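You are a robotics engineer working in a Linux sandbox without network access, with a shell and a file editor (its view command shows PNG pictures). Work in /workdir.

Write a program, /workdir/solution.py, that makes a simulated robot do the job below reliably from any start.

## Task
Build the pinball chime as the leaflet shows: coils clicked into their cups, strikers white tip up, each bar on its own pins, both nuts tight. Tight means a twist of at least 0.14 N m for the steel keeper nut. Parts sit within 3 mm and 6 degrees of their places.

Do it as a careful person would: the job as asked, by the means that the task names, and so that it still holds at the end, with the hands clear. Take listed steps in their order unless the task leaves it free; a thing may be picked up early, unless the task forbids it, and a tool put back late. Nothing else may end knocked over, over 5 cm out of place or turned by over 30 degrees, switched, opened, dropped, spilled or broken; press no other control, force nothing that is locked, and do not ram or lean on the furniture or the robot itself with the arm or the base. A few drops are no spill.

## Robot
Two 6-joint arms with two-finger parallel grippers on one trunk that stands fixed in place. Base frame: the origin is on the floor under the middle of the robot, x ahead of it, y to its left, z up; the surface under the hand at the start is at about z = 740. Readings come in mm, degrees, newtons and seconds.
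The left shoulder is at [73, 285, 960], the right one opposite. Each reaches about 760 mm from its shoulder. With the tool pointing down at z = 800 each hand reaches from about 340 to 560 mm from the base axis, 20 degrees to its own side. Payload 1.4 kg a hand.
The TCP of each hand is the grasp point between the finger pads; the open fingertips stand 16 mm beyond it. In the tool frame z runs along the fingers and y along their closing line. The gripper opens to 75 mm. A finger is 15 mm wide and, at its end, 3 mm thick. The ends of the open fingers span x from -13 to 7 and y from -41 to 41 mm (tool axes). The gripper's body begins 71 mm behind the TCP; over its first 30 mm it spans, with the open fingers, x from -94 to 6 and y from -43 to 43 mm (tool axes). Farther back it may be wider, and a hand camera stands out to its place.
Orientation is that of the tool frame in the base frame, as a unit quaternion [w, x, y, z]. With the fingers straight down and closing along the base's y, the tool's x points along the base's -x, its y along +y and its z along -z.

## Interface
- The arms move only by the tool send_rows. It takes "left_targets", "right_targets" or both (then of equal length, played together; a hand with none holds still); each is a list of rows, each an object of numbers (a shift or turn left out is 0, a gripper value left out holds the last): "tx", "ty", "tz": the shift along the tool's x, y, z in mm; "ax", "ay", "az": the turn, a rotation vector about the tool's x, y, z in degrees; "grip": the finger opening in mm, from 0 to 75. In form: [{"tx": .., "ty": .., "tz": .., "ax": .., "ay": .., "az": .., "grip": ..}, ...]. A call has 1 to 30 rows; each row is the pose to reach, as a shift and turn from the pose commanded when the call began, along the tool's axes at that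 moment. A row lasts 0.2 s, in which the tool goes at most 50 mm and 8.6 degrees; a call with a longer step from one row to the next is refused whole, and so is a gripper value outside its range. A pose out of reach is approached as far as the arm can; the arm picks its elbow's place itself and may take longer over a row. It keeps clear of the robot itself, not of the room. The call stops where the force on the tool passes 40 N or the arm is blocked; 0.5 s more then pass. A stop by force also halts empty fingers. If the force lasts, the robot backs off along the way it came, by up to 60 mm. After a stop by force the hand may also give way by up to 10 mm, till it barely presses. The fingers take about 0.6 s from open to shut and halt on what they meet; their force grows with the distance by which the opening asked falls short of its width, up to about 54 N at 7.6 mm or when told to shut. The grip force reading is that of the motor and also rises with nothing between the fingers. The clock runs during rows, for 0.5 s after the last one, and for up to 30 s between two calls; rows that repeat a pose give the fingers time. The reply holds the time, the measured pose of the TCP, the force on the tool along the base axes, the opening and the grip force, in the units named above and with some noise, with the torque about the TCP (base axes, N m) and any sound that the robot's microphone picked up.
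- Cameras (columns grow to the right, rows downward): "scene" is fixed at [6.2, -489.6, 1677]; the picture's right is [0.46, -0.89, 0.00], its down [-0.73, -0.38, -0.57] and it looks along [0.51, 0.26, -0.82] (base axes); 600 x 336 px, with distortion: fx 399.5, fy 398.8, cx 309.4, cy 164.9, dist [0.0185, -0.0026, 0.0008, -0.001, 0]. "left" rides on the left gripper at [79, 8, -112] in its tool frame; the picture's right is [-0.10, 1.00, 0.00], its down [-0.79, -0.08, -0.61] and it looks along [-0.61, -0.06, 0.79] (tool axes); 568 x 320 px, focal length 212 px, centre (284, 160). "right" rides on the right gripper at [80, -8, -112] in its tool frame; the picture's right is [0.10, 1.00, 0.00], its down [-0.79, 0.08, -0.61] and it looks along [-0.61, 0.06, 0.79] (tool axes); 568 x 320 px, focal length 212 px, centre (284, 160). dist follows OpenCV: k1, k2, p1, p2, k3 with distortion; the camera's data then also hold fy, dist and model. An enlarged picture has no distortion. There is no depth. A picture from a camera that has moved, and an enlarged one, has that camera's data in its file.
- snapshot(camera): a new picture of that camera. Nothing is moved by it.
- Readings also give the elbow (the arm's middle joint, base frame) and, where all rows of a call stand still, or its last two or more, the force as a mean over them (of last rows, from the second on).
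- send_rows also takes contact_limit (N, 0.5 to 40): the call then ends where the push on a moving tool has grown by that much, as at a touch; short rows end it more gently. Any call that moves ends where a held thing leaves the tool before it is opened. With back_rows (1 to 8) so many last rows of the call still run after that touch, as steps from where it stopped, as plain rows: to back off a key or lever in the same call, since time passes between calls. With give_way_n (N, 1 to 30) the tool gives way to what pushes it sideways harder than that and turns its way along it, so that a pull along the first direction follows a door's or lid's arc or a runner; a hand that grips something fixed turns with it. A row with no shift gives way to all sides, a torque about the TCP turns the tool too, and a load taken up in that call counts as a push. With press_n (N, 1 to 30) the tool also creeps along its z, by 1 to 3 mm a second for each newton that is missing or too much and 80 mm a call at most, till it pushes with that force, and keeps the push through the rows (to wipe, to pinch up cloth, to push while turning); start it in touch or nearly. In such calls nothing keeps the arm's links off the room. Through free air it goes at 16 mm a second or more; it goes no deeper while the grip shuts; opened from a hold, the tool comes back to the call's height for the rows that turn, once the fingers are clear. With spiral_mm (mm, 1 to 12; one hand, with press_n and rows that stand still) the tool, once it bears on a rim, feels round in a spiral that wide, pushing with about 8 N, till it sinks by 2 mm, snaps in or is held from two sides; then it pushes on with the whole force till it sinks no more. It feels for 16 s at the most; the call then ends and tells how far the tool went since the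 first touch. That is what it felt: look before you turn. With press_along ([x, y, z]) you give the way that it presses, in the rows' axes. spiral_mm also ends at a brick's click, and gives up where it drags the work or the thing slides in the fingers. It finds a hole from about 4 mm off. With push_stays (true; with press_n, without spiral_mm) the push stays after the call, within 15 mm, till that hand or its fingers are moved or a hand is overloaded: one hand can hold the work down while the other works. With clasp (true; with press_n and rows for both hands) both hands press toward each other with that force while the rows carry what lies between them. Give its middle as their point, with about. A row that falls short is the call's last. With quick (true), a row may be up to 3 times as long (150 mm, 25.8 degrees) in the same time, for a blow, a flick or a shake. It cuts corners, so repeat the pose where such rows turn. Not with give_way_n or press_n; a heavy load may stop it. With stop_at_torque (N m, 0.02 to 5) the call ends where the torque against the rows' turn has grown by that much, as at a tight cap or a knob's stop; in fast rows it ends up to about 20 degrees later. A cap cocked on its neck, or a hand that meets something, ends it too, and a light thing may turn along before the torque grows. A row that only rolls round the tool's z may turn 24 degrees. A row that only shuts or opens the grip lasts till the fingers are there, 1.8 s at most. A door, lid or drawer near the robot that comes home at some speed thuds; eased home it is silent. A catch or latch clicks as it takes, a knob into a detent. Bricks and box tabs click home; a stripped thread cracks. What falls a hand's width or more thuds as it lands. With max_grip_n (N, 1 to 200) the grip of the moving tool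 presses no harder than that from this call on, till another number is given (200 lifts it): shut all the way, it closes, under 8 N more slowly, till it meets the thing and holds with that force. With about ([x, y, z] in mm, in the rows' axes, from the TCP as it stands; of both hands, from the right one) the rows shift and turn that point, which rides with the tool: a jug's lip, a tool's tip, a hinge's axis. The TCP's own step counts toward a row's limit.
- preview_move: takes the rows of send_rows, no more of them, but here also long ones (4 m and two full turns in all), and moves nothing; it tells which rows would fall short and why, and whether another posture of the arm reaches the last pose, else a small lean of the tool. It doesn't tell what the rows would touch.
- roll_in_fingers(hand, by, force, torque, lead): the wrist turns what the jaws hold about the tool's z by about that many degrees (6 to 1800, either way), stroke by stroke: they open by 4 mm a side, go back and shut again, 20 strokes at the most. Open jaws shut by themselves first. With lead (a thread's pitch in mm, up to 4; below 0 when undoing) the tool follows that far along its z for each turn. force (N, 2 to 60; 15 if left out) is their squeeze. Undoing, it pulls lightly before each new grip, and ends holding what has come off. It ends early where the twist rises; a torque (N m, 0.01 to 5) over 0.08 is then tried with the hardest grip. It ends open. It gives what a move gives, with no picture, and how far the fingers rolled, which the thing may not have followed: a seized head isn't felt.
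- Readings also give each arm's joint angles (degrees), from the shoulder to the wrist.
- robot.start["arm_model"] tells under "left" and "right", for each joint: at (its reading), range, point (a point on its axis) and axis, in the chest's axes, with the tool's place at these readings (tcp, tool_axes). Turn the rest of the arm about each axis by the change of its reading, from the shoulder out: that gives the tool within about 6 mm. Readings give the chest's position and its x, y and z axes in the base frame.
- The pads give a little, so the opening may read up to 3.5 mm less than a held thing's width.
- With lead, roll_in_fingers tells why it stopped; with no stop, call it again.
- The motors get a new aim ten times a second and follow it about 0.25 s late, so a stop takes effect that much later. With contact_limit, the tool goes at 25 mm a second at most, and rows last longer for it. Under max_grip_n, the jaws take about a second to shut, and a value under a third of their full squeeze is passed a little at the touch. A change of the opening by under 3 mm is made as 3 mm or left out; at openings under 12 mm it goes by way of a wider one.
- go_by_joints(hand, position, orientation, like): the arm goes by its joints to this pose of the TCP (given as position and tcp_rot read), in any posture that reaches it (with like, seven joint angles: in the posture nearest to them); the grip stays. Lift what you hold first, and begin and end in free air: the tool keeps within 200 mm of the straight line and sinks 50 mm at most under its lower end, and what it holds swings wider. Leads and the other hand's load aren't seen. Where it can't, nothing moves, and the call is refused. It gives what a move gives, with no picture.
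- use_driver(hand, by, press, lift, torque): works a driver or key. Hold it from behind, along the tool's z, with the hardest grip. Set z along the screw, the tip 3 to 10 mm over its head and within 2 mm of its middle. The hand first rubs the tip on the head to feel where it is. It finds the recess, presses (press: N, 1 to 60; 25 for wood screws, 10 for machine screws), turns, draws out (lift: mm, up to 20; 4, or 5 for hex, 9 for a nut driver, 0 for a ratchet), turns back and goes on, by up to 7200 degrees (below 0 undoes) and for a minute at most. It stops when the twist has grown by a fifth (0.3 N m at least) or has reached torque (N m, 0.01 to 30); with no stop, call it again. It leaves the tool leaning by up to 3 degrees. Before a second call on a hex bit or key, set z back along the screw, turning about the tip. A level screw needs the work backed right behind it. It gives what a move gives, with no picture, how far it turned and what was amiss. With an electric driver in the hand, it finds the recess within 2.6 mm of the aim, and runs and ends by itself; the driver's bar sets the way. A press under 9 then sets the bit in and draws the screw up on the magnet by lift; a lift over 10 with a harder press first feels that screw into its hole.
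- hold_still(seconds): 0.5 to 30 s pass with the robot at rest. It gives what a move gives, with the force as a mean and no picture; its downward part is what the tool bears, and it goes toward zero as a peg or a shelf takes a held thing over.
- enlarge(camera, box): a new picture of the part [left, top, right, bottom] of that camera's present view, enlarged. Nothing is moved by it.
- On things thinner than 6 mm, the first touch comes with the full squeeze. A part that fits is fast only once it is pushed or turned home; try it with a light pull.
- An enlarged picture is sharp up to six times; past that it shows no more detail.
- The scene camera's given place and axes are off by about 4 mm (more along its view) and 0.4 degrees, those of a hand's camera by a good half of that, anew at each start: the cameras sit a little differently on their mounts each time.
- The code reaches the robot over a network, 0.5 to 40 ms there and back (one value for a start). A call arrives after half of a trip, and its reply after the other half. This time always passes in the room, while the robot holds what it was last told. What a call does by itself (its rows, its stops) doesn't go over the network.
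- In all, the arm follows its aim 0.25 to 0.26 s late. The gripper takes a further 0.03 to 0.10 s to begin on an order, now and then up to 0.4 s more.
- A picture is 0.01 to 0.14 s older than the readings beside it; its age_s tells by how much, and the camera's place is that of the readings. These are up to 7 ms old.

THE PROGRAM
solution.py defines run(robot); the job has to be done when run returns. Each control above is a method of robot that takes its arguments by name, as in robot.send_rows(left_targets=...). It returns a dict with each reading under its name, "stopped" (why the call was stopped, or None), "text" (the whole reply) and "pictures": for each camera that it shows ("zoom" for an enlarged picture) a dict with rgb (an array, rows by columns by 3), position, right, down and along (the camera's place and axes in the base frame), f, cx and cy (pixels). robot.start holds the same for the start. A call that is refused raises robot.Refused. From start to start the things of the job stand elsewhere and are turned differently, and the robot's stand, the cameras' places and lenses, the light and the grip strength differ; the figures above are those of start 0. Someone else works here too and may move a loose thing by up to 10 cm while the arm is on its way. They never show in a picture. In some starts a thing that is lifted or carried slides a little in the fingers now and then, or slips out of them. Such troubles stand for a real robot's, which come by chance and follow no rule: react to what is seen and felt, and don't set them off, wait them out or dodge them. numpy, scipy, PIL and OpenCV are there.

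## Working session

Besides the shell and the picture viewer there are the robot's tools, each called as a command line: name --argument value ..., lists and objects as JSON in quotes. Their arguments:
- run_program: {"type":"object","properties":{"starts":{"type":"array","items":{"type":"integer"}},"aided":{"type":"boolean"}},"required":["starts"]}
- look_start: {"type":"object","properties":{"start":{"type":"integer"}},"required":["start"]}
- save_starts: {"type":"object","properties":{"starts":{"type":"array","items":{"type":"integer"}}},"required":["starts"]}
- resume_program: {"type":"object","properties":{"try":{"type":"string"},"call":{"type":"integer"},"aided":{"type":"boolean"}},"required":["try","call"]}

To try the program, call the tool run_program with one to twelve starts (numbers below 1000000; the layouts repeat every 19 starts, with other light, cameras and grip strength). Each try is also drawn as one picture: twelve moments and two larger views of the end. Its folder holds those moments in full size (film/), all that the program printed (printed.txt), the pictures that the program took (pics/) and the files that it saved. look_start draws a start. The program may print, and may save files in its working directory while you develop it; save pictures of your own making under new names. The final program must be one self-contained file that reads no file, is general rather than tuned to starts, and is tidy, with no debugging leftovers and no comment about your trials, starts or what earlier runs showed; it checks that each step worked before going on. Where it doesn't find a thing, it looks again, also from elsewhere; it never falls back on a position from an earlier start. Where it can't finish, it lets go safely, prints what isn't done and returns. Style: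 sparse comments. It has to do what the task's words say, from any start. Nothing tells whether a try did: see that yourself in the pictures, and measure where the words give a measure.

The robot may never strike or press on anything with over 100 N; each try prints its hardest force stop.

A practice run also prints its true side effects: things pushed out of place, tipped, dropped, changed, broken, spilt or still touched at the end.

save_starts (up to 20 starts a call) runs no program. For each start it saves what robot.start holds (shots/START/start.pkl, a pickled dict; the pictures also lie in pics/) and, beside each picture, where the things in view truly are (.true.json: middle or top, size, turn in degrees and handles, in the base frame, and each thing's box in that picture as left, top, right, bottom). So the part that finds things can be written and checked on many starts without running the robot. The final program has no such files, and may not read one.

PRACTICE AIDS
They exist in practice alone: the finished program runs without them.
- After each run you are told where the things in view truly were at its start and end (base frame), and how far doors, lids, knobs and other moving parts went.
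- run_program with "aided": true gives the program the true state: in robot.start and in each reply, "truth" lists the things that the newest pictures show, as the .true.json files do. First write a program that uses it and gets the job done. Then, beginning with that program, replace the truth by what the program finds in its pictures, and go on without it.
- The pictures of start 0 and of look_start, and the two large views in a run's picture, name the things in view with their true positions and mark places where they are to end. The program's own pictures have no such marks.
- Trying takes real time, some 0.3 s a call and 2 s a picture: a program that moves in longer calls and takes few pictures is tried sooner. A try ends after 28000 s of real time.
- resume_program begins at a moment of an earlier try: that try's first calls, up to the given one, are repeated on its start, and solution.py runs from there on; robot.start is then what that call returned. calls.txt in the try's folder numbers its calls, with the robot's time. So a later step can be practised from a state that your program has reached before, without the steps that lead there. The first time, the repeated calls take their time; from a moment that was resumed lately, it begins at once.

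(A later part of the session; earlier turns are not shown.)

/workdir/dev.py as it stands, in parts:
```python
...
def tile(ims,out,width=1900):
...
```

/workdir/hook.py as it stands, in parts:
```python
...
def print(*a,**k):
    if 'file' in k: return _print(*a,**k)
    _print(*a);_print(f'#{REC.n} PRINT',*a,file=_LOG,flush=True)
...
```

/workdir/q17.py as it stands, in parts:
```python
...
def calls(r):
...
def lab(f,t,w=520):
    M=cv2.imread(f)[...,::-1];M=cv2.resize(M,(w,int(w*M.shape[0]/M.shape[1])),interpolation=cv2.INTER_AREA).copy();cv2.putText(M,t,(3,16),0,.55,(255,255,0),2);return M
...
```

View /workdir/tmp/v.png

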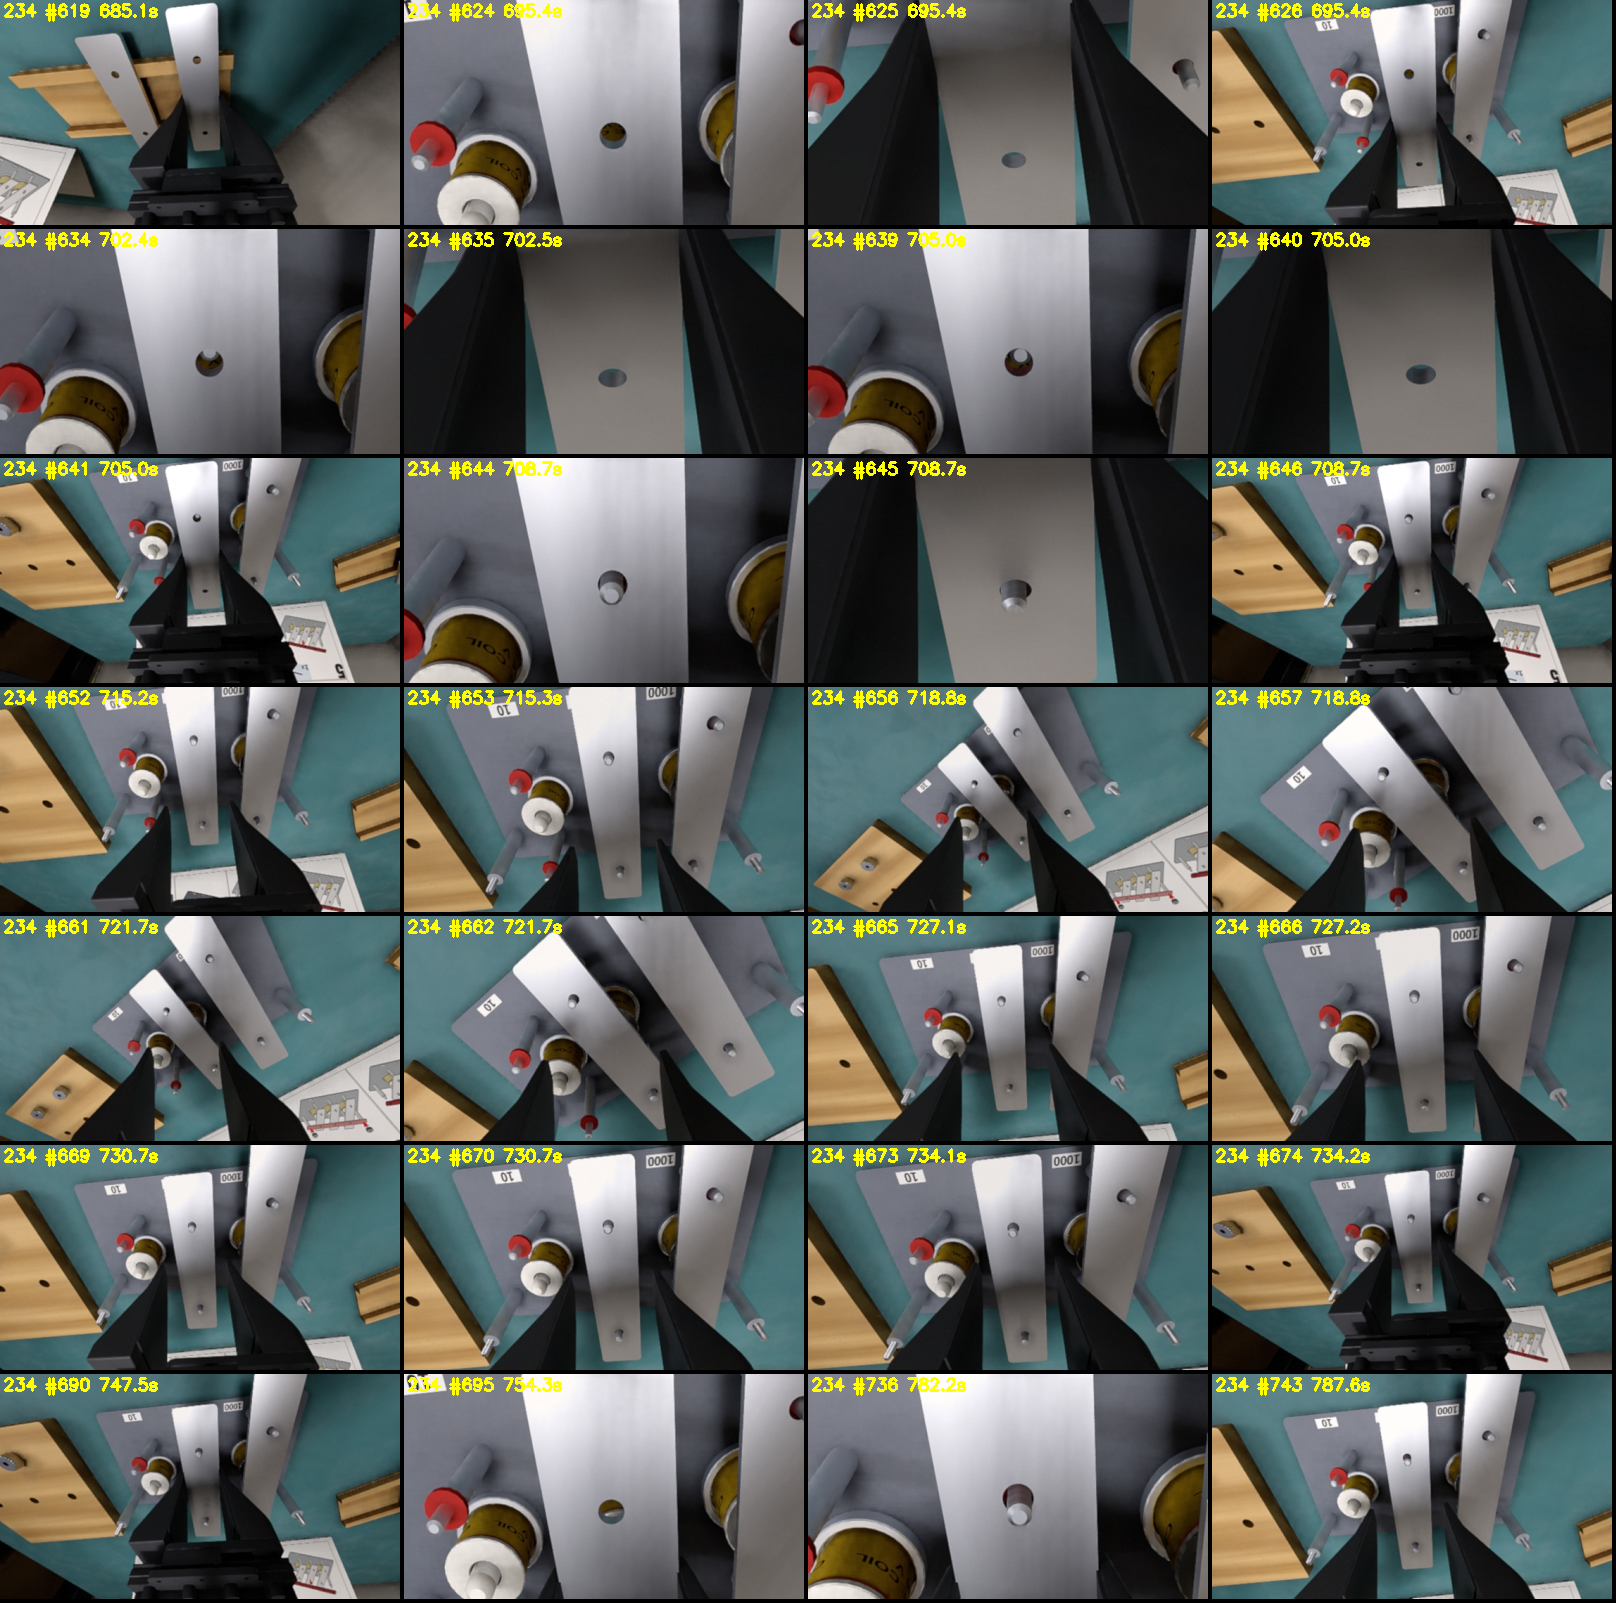

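```bash
cd /workdir && cat > q20.py <<'EOF'
import sys,glob,re
from q17 import calls,lab
from dev import tile
ims=[]
for r in sorted(glob.glob(f'runs/{sys.argv[1]}_start*')):
    C=calls(r)
    s=''.join({'send_rows':'m','hold_still':'h','enlarge':'e','snapshot':'s'}.get(c[2],'x') for c in C)
    ev=[m.end() for m in re.finditer(r'mmmh+e[es]',s)]
    first_bar=[m.start() for m in re.finditer(r'mmh+ee[es]m',s) if C[m.start()][1]>350][0]
    k=[e for e in ev if e<first_bar]
    print(r,[C[e-1][0] for e in k],C[first_bar][0])
    c=C[k[-1]-1]
    ims.append(lab(c[3],f'{r[-3:]} #{c[0]} {c[1]}s',536))
tile(ims,'tmp/v.png',1620)
EOF
python3 q20.py 053
```

```text
runs/053_start233 [100, 118, 136, 164, 182, 199, 218, 254, 304, 343, 370, 393, 421, 443, 467, 503, 509] 523
runs/053_start234 [99, 114, 132, 175, 201, 218, 240, 276, 333, 369, 395, 429, 435, 453, 485, 508, 530, 537] 556
runs/053_start235 [114, 131, 149, 184, 203, 220, 238, 274, 296, 342, 369, 411, 438, 465, 488, 512, 518] 532
runs/053_start236 [96, 113, 131, 167, 185, 202, 224, 255, 285, 316, 338, 373, 379, 397, 420, 451, 481, 487] 502
runs/053_start237 [98, 128, 146, 181, 205, 231, 249, 273, 296, 331, 354, 381, 387] 401
runs/053_start238 [102, 137, 160, 196, 214, 252, 272, 299, 323, 354, 383, 414, 420] 434
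runs/053_start239 [100, 116, 134, 173, 196, 213, 231, 261, 288, 330, 348, 378, 385, 407, 430, 462, 496, 502] 516
runs/053_start240 [95, 128, 155, 194, 216, 260, 287, 328, 360, 414, 445, 489, 495] 521
runs/053_start241 [93, 111, 129, 163, 182, 199, 221, 256, 278, 314, 337, 371, 377, 395, 418, 449, 476, 482] 496
runs/053_start242 [97, 113, 165, 192, 223, 238, 256, 303, 325, 347, 366, 402, 408, 426, 457, 480, 506, 512] 527
runs/053_start243 [93, 108, 126, 167, 186, 211, 237, 273, 299, 329, 335, 353, 387, 423, 464, 470] 484
runs/053_start244 [94, 110, 128, 169, 187, 227, 254, 292, 318, 336, 367, 389, 413, 440, 446] 460
```

View /workdir/tmp/v.png

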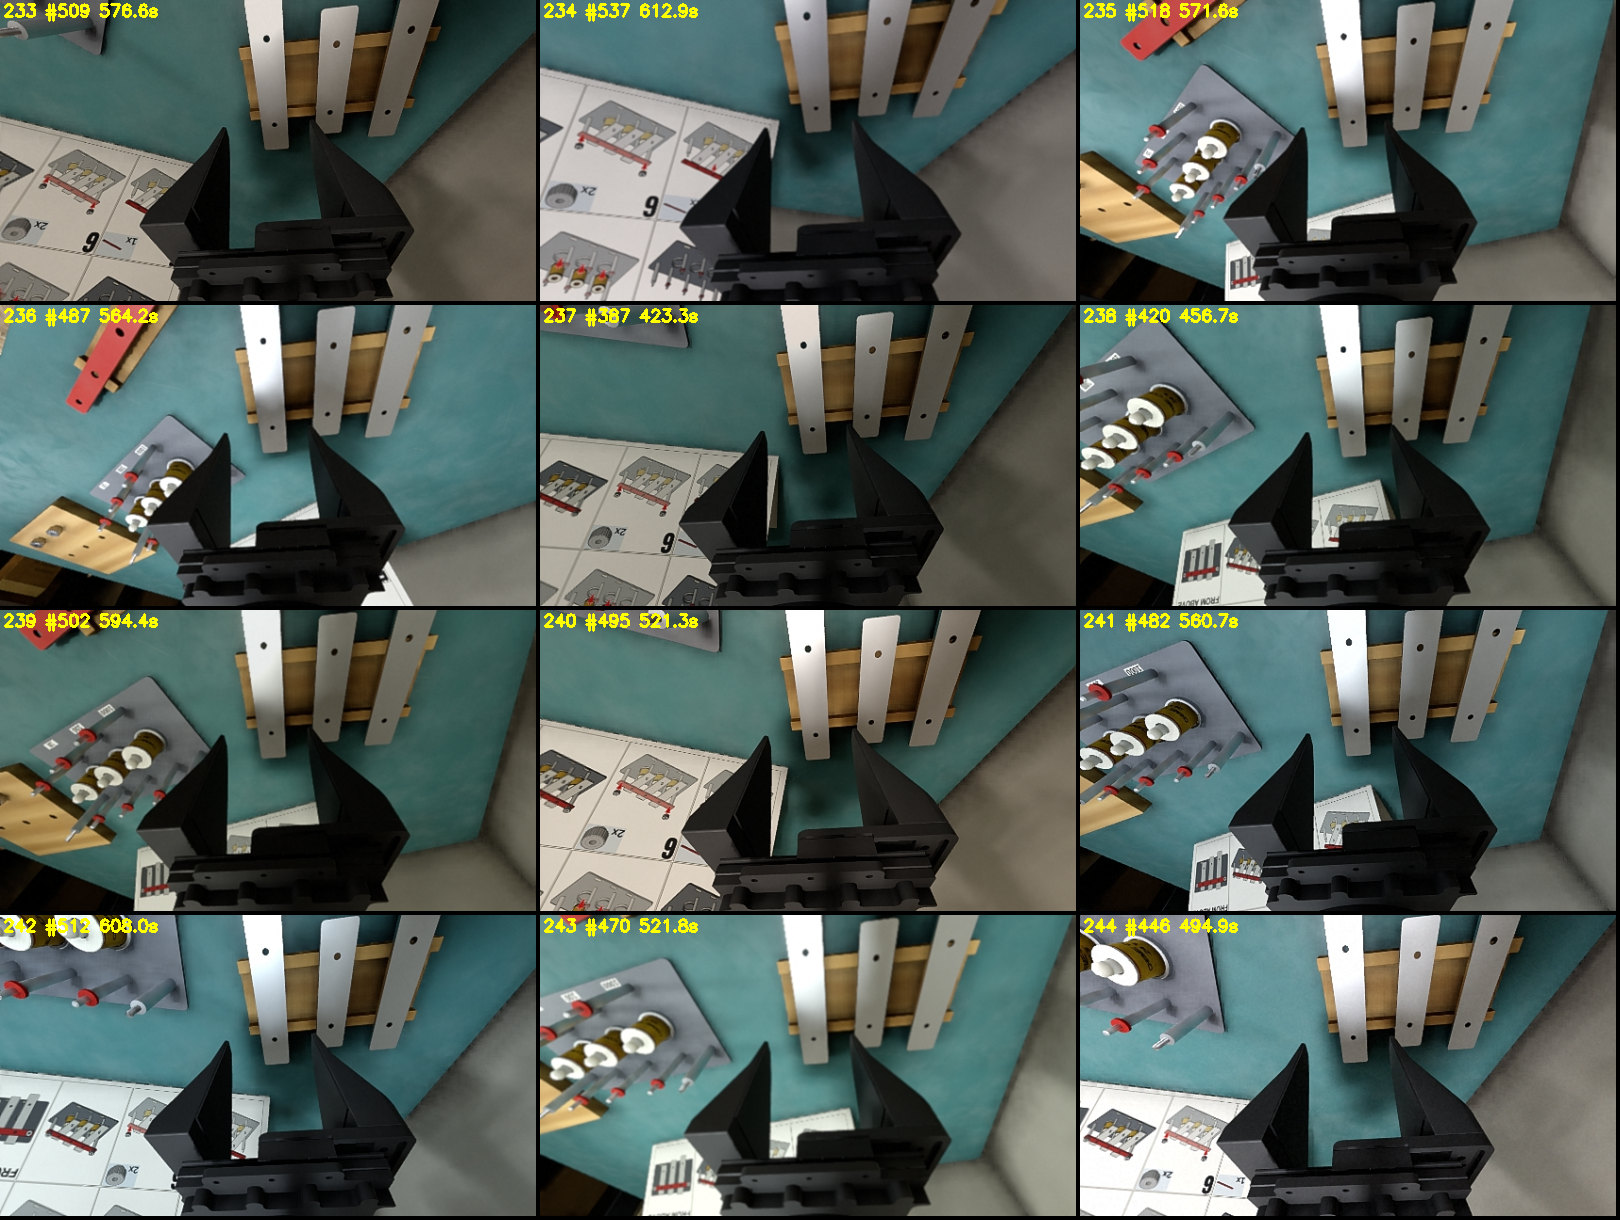

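```bash
cd /workdir && sed -i 's/c=C\[k\[-1\]-1\]/c=C[k[-2]-1]/; /print(r,/d' q20.py && python3 q20.py 053
```

```text
(no output)
```

View /workdir/tmp/v.png

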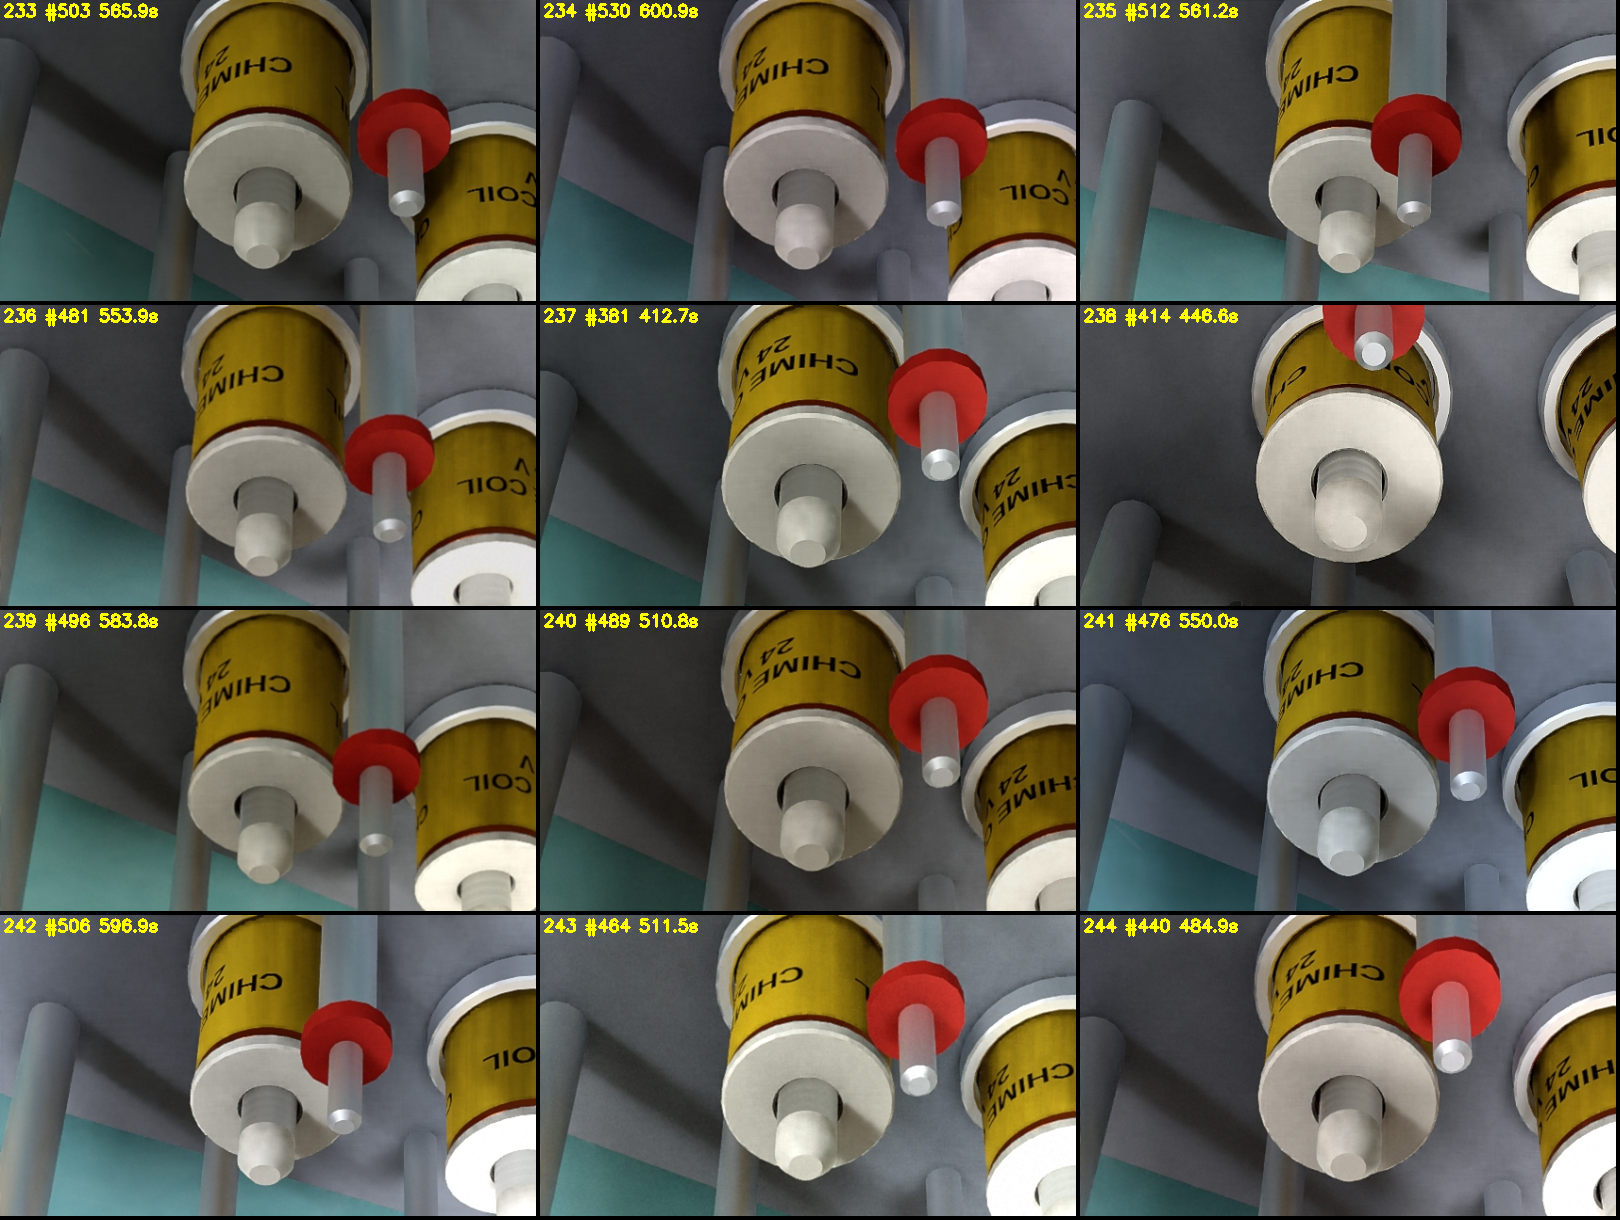

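```bash
cd /workdir && sed -i 's/c=C\[k\[-2\]-1\]/c=C[k[-2]-2]/' q20.py && python3 q20.py 053
```

```text
(no output)
```

View /workdir/tmp/v.png

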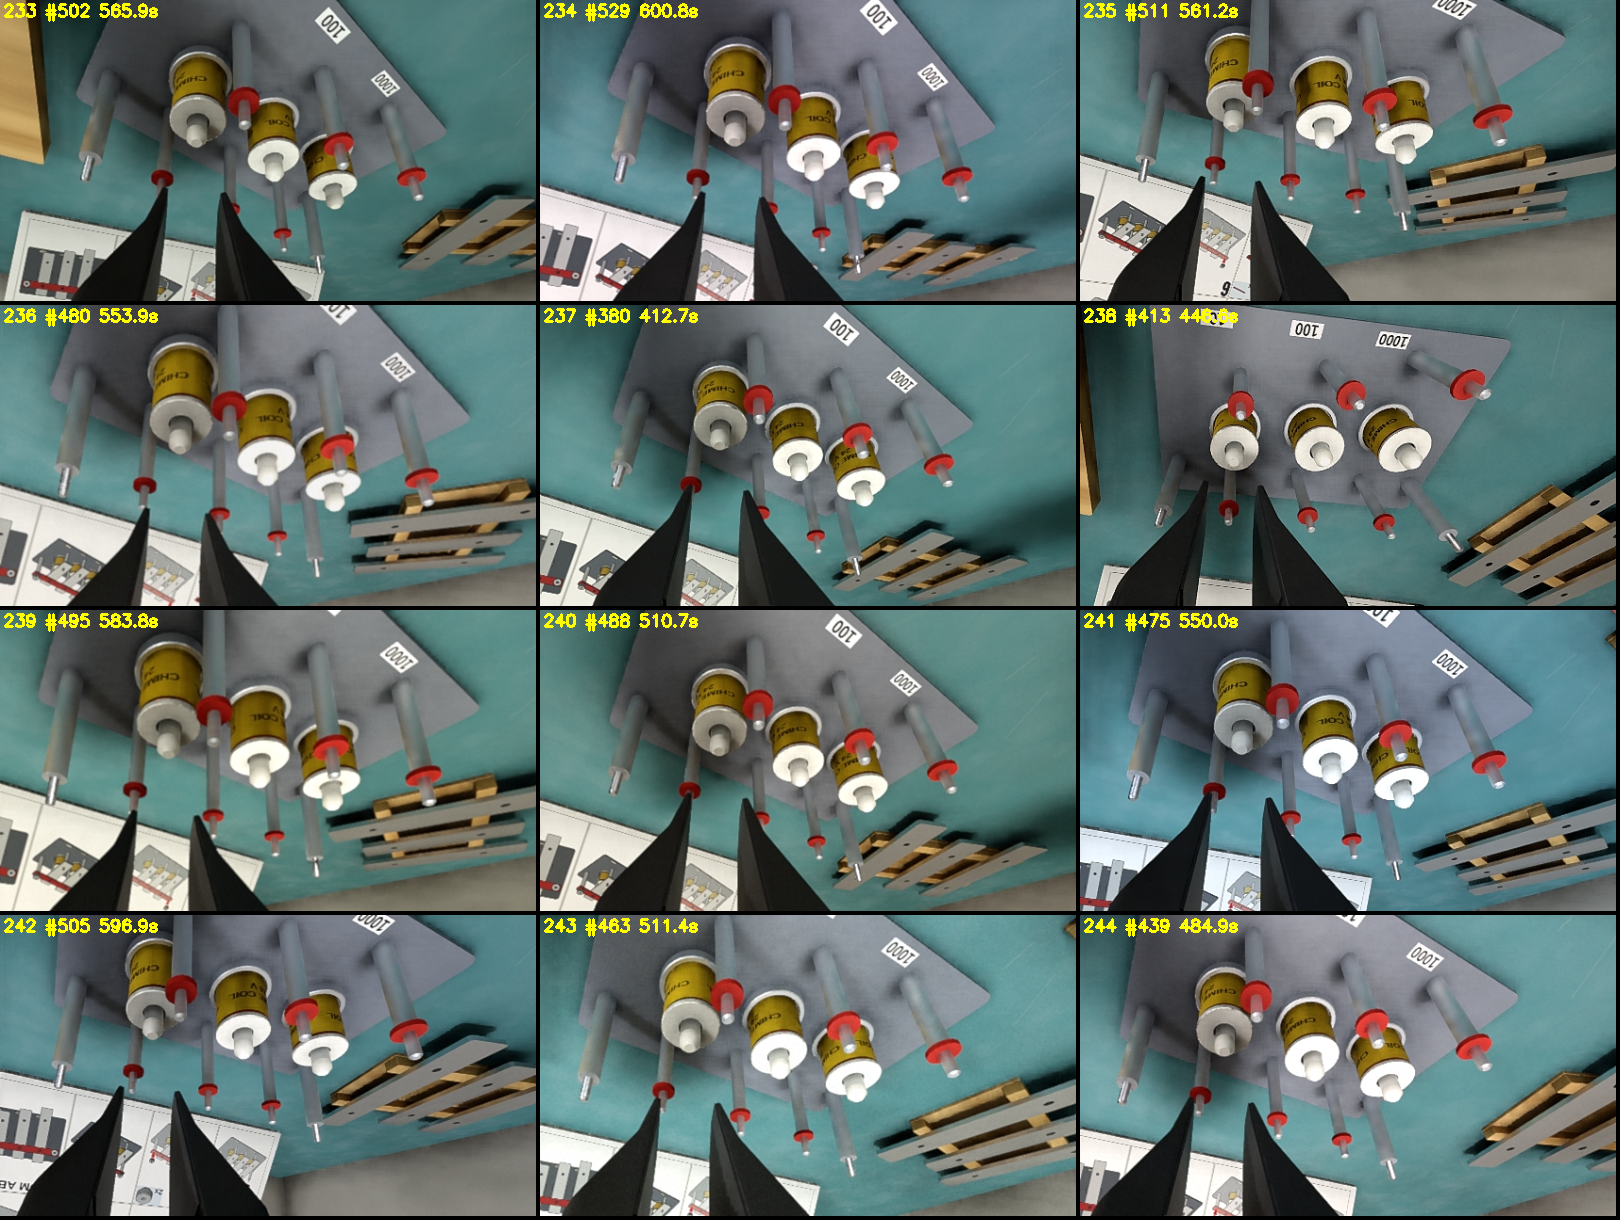

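```bash
cd /workdir && md5sum solution.py runs/053_start*/solution.py | awk '{print $1}' | sort | uniq -c; python3 -m py_compile solution.py && echo compiles; grep -nE '^(import|from) ' solution.py; grep -nEi 'truth|open\(|pickle|imread|imwrite|np\.load|\.save|debug|trial|TODO|sleep' solution.py; echo ---; grep -nE '#' solution.py | head -40
```

```text
     13 d537a37908dd3b527063e28ab62c4b5a
compiles
6:from collections import namedtuple
7:from contextlib import suppress
9:import cv2
10:import numpy as np
11:from scipy.spatial import ConvexHull, cKDTree
12:from scipy.spatial.transform import Rotation
1382:        self.fitted, self.todo = [], [step[0] for step in self.steps()]
1858:            self.todo.remove(name)
1875:    print("Not done: " + ", ".join(builder.todo) if builder.todo else "The chime is built.")
---
17:# ---------------------------------------------------------------- poses
108:# ---------------------------------------------------------------- edge models
110:# How a surface differs from what lies beside it: brightness, red over green, yellow over blue.
223:# ---------------------------------------------------------------- pictures
439:# ---------------------------------------------------------------- the parts (mm; origins at their feet)
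445:TIGHT = 0.14  # N m
446:# Per note: its place across the frame, the length of its bar and the span of the bar's holes.
540:    if kind == "striker":  # the white tip shows far better than the mirroring steel
594:# ---------------------------------------------------------------- the arms
662:    STIFFNESS = np.array([80, 80, 80, 10.5, 10.5, 10.5])  # N m a radian
910:# ---------------------------------------------------------------- things and grasps
1075:# ---------------------------------------------------------------- finding things
1249:    # ------------------------------------------------------------ getting about
1377:# ---------------------------------------------------------------- picking and placing
1660:    # ------------------------------------------------------------ the nuts
1748:    # ------------------------------------------------------------ the job
```

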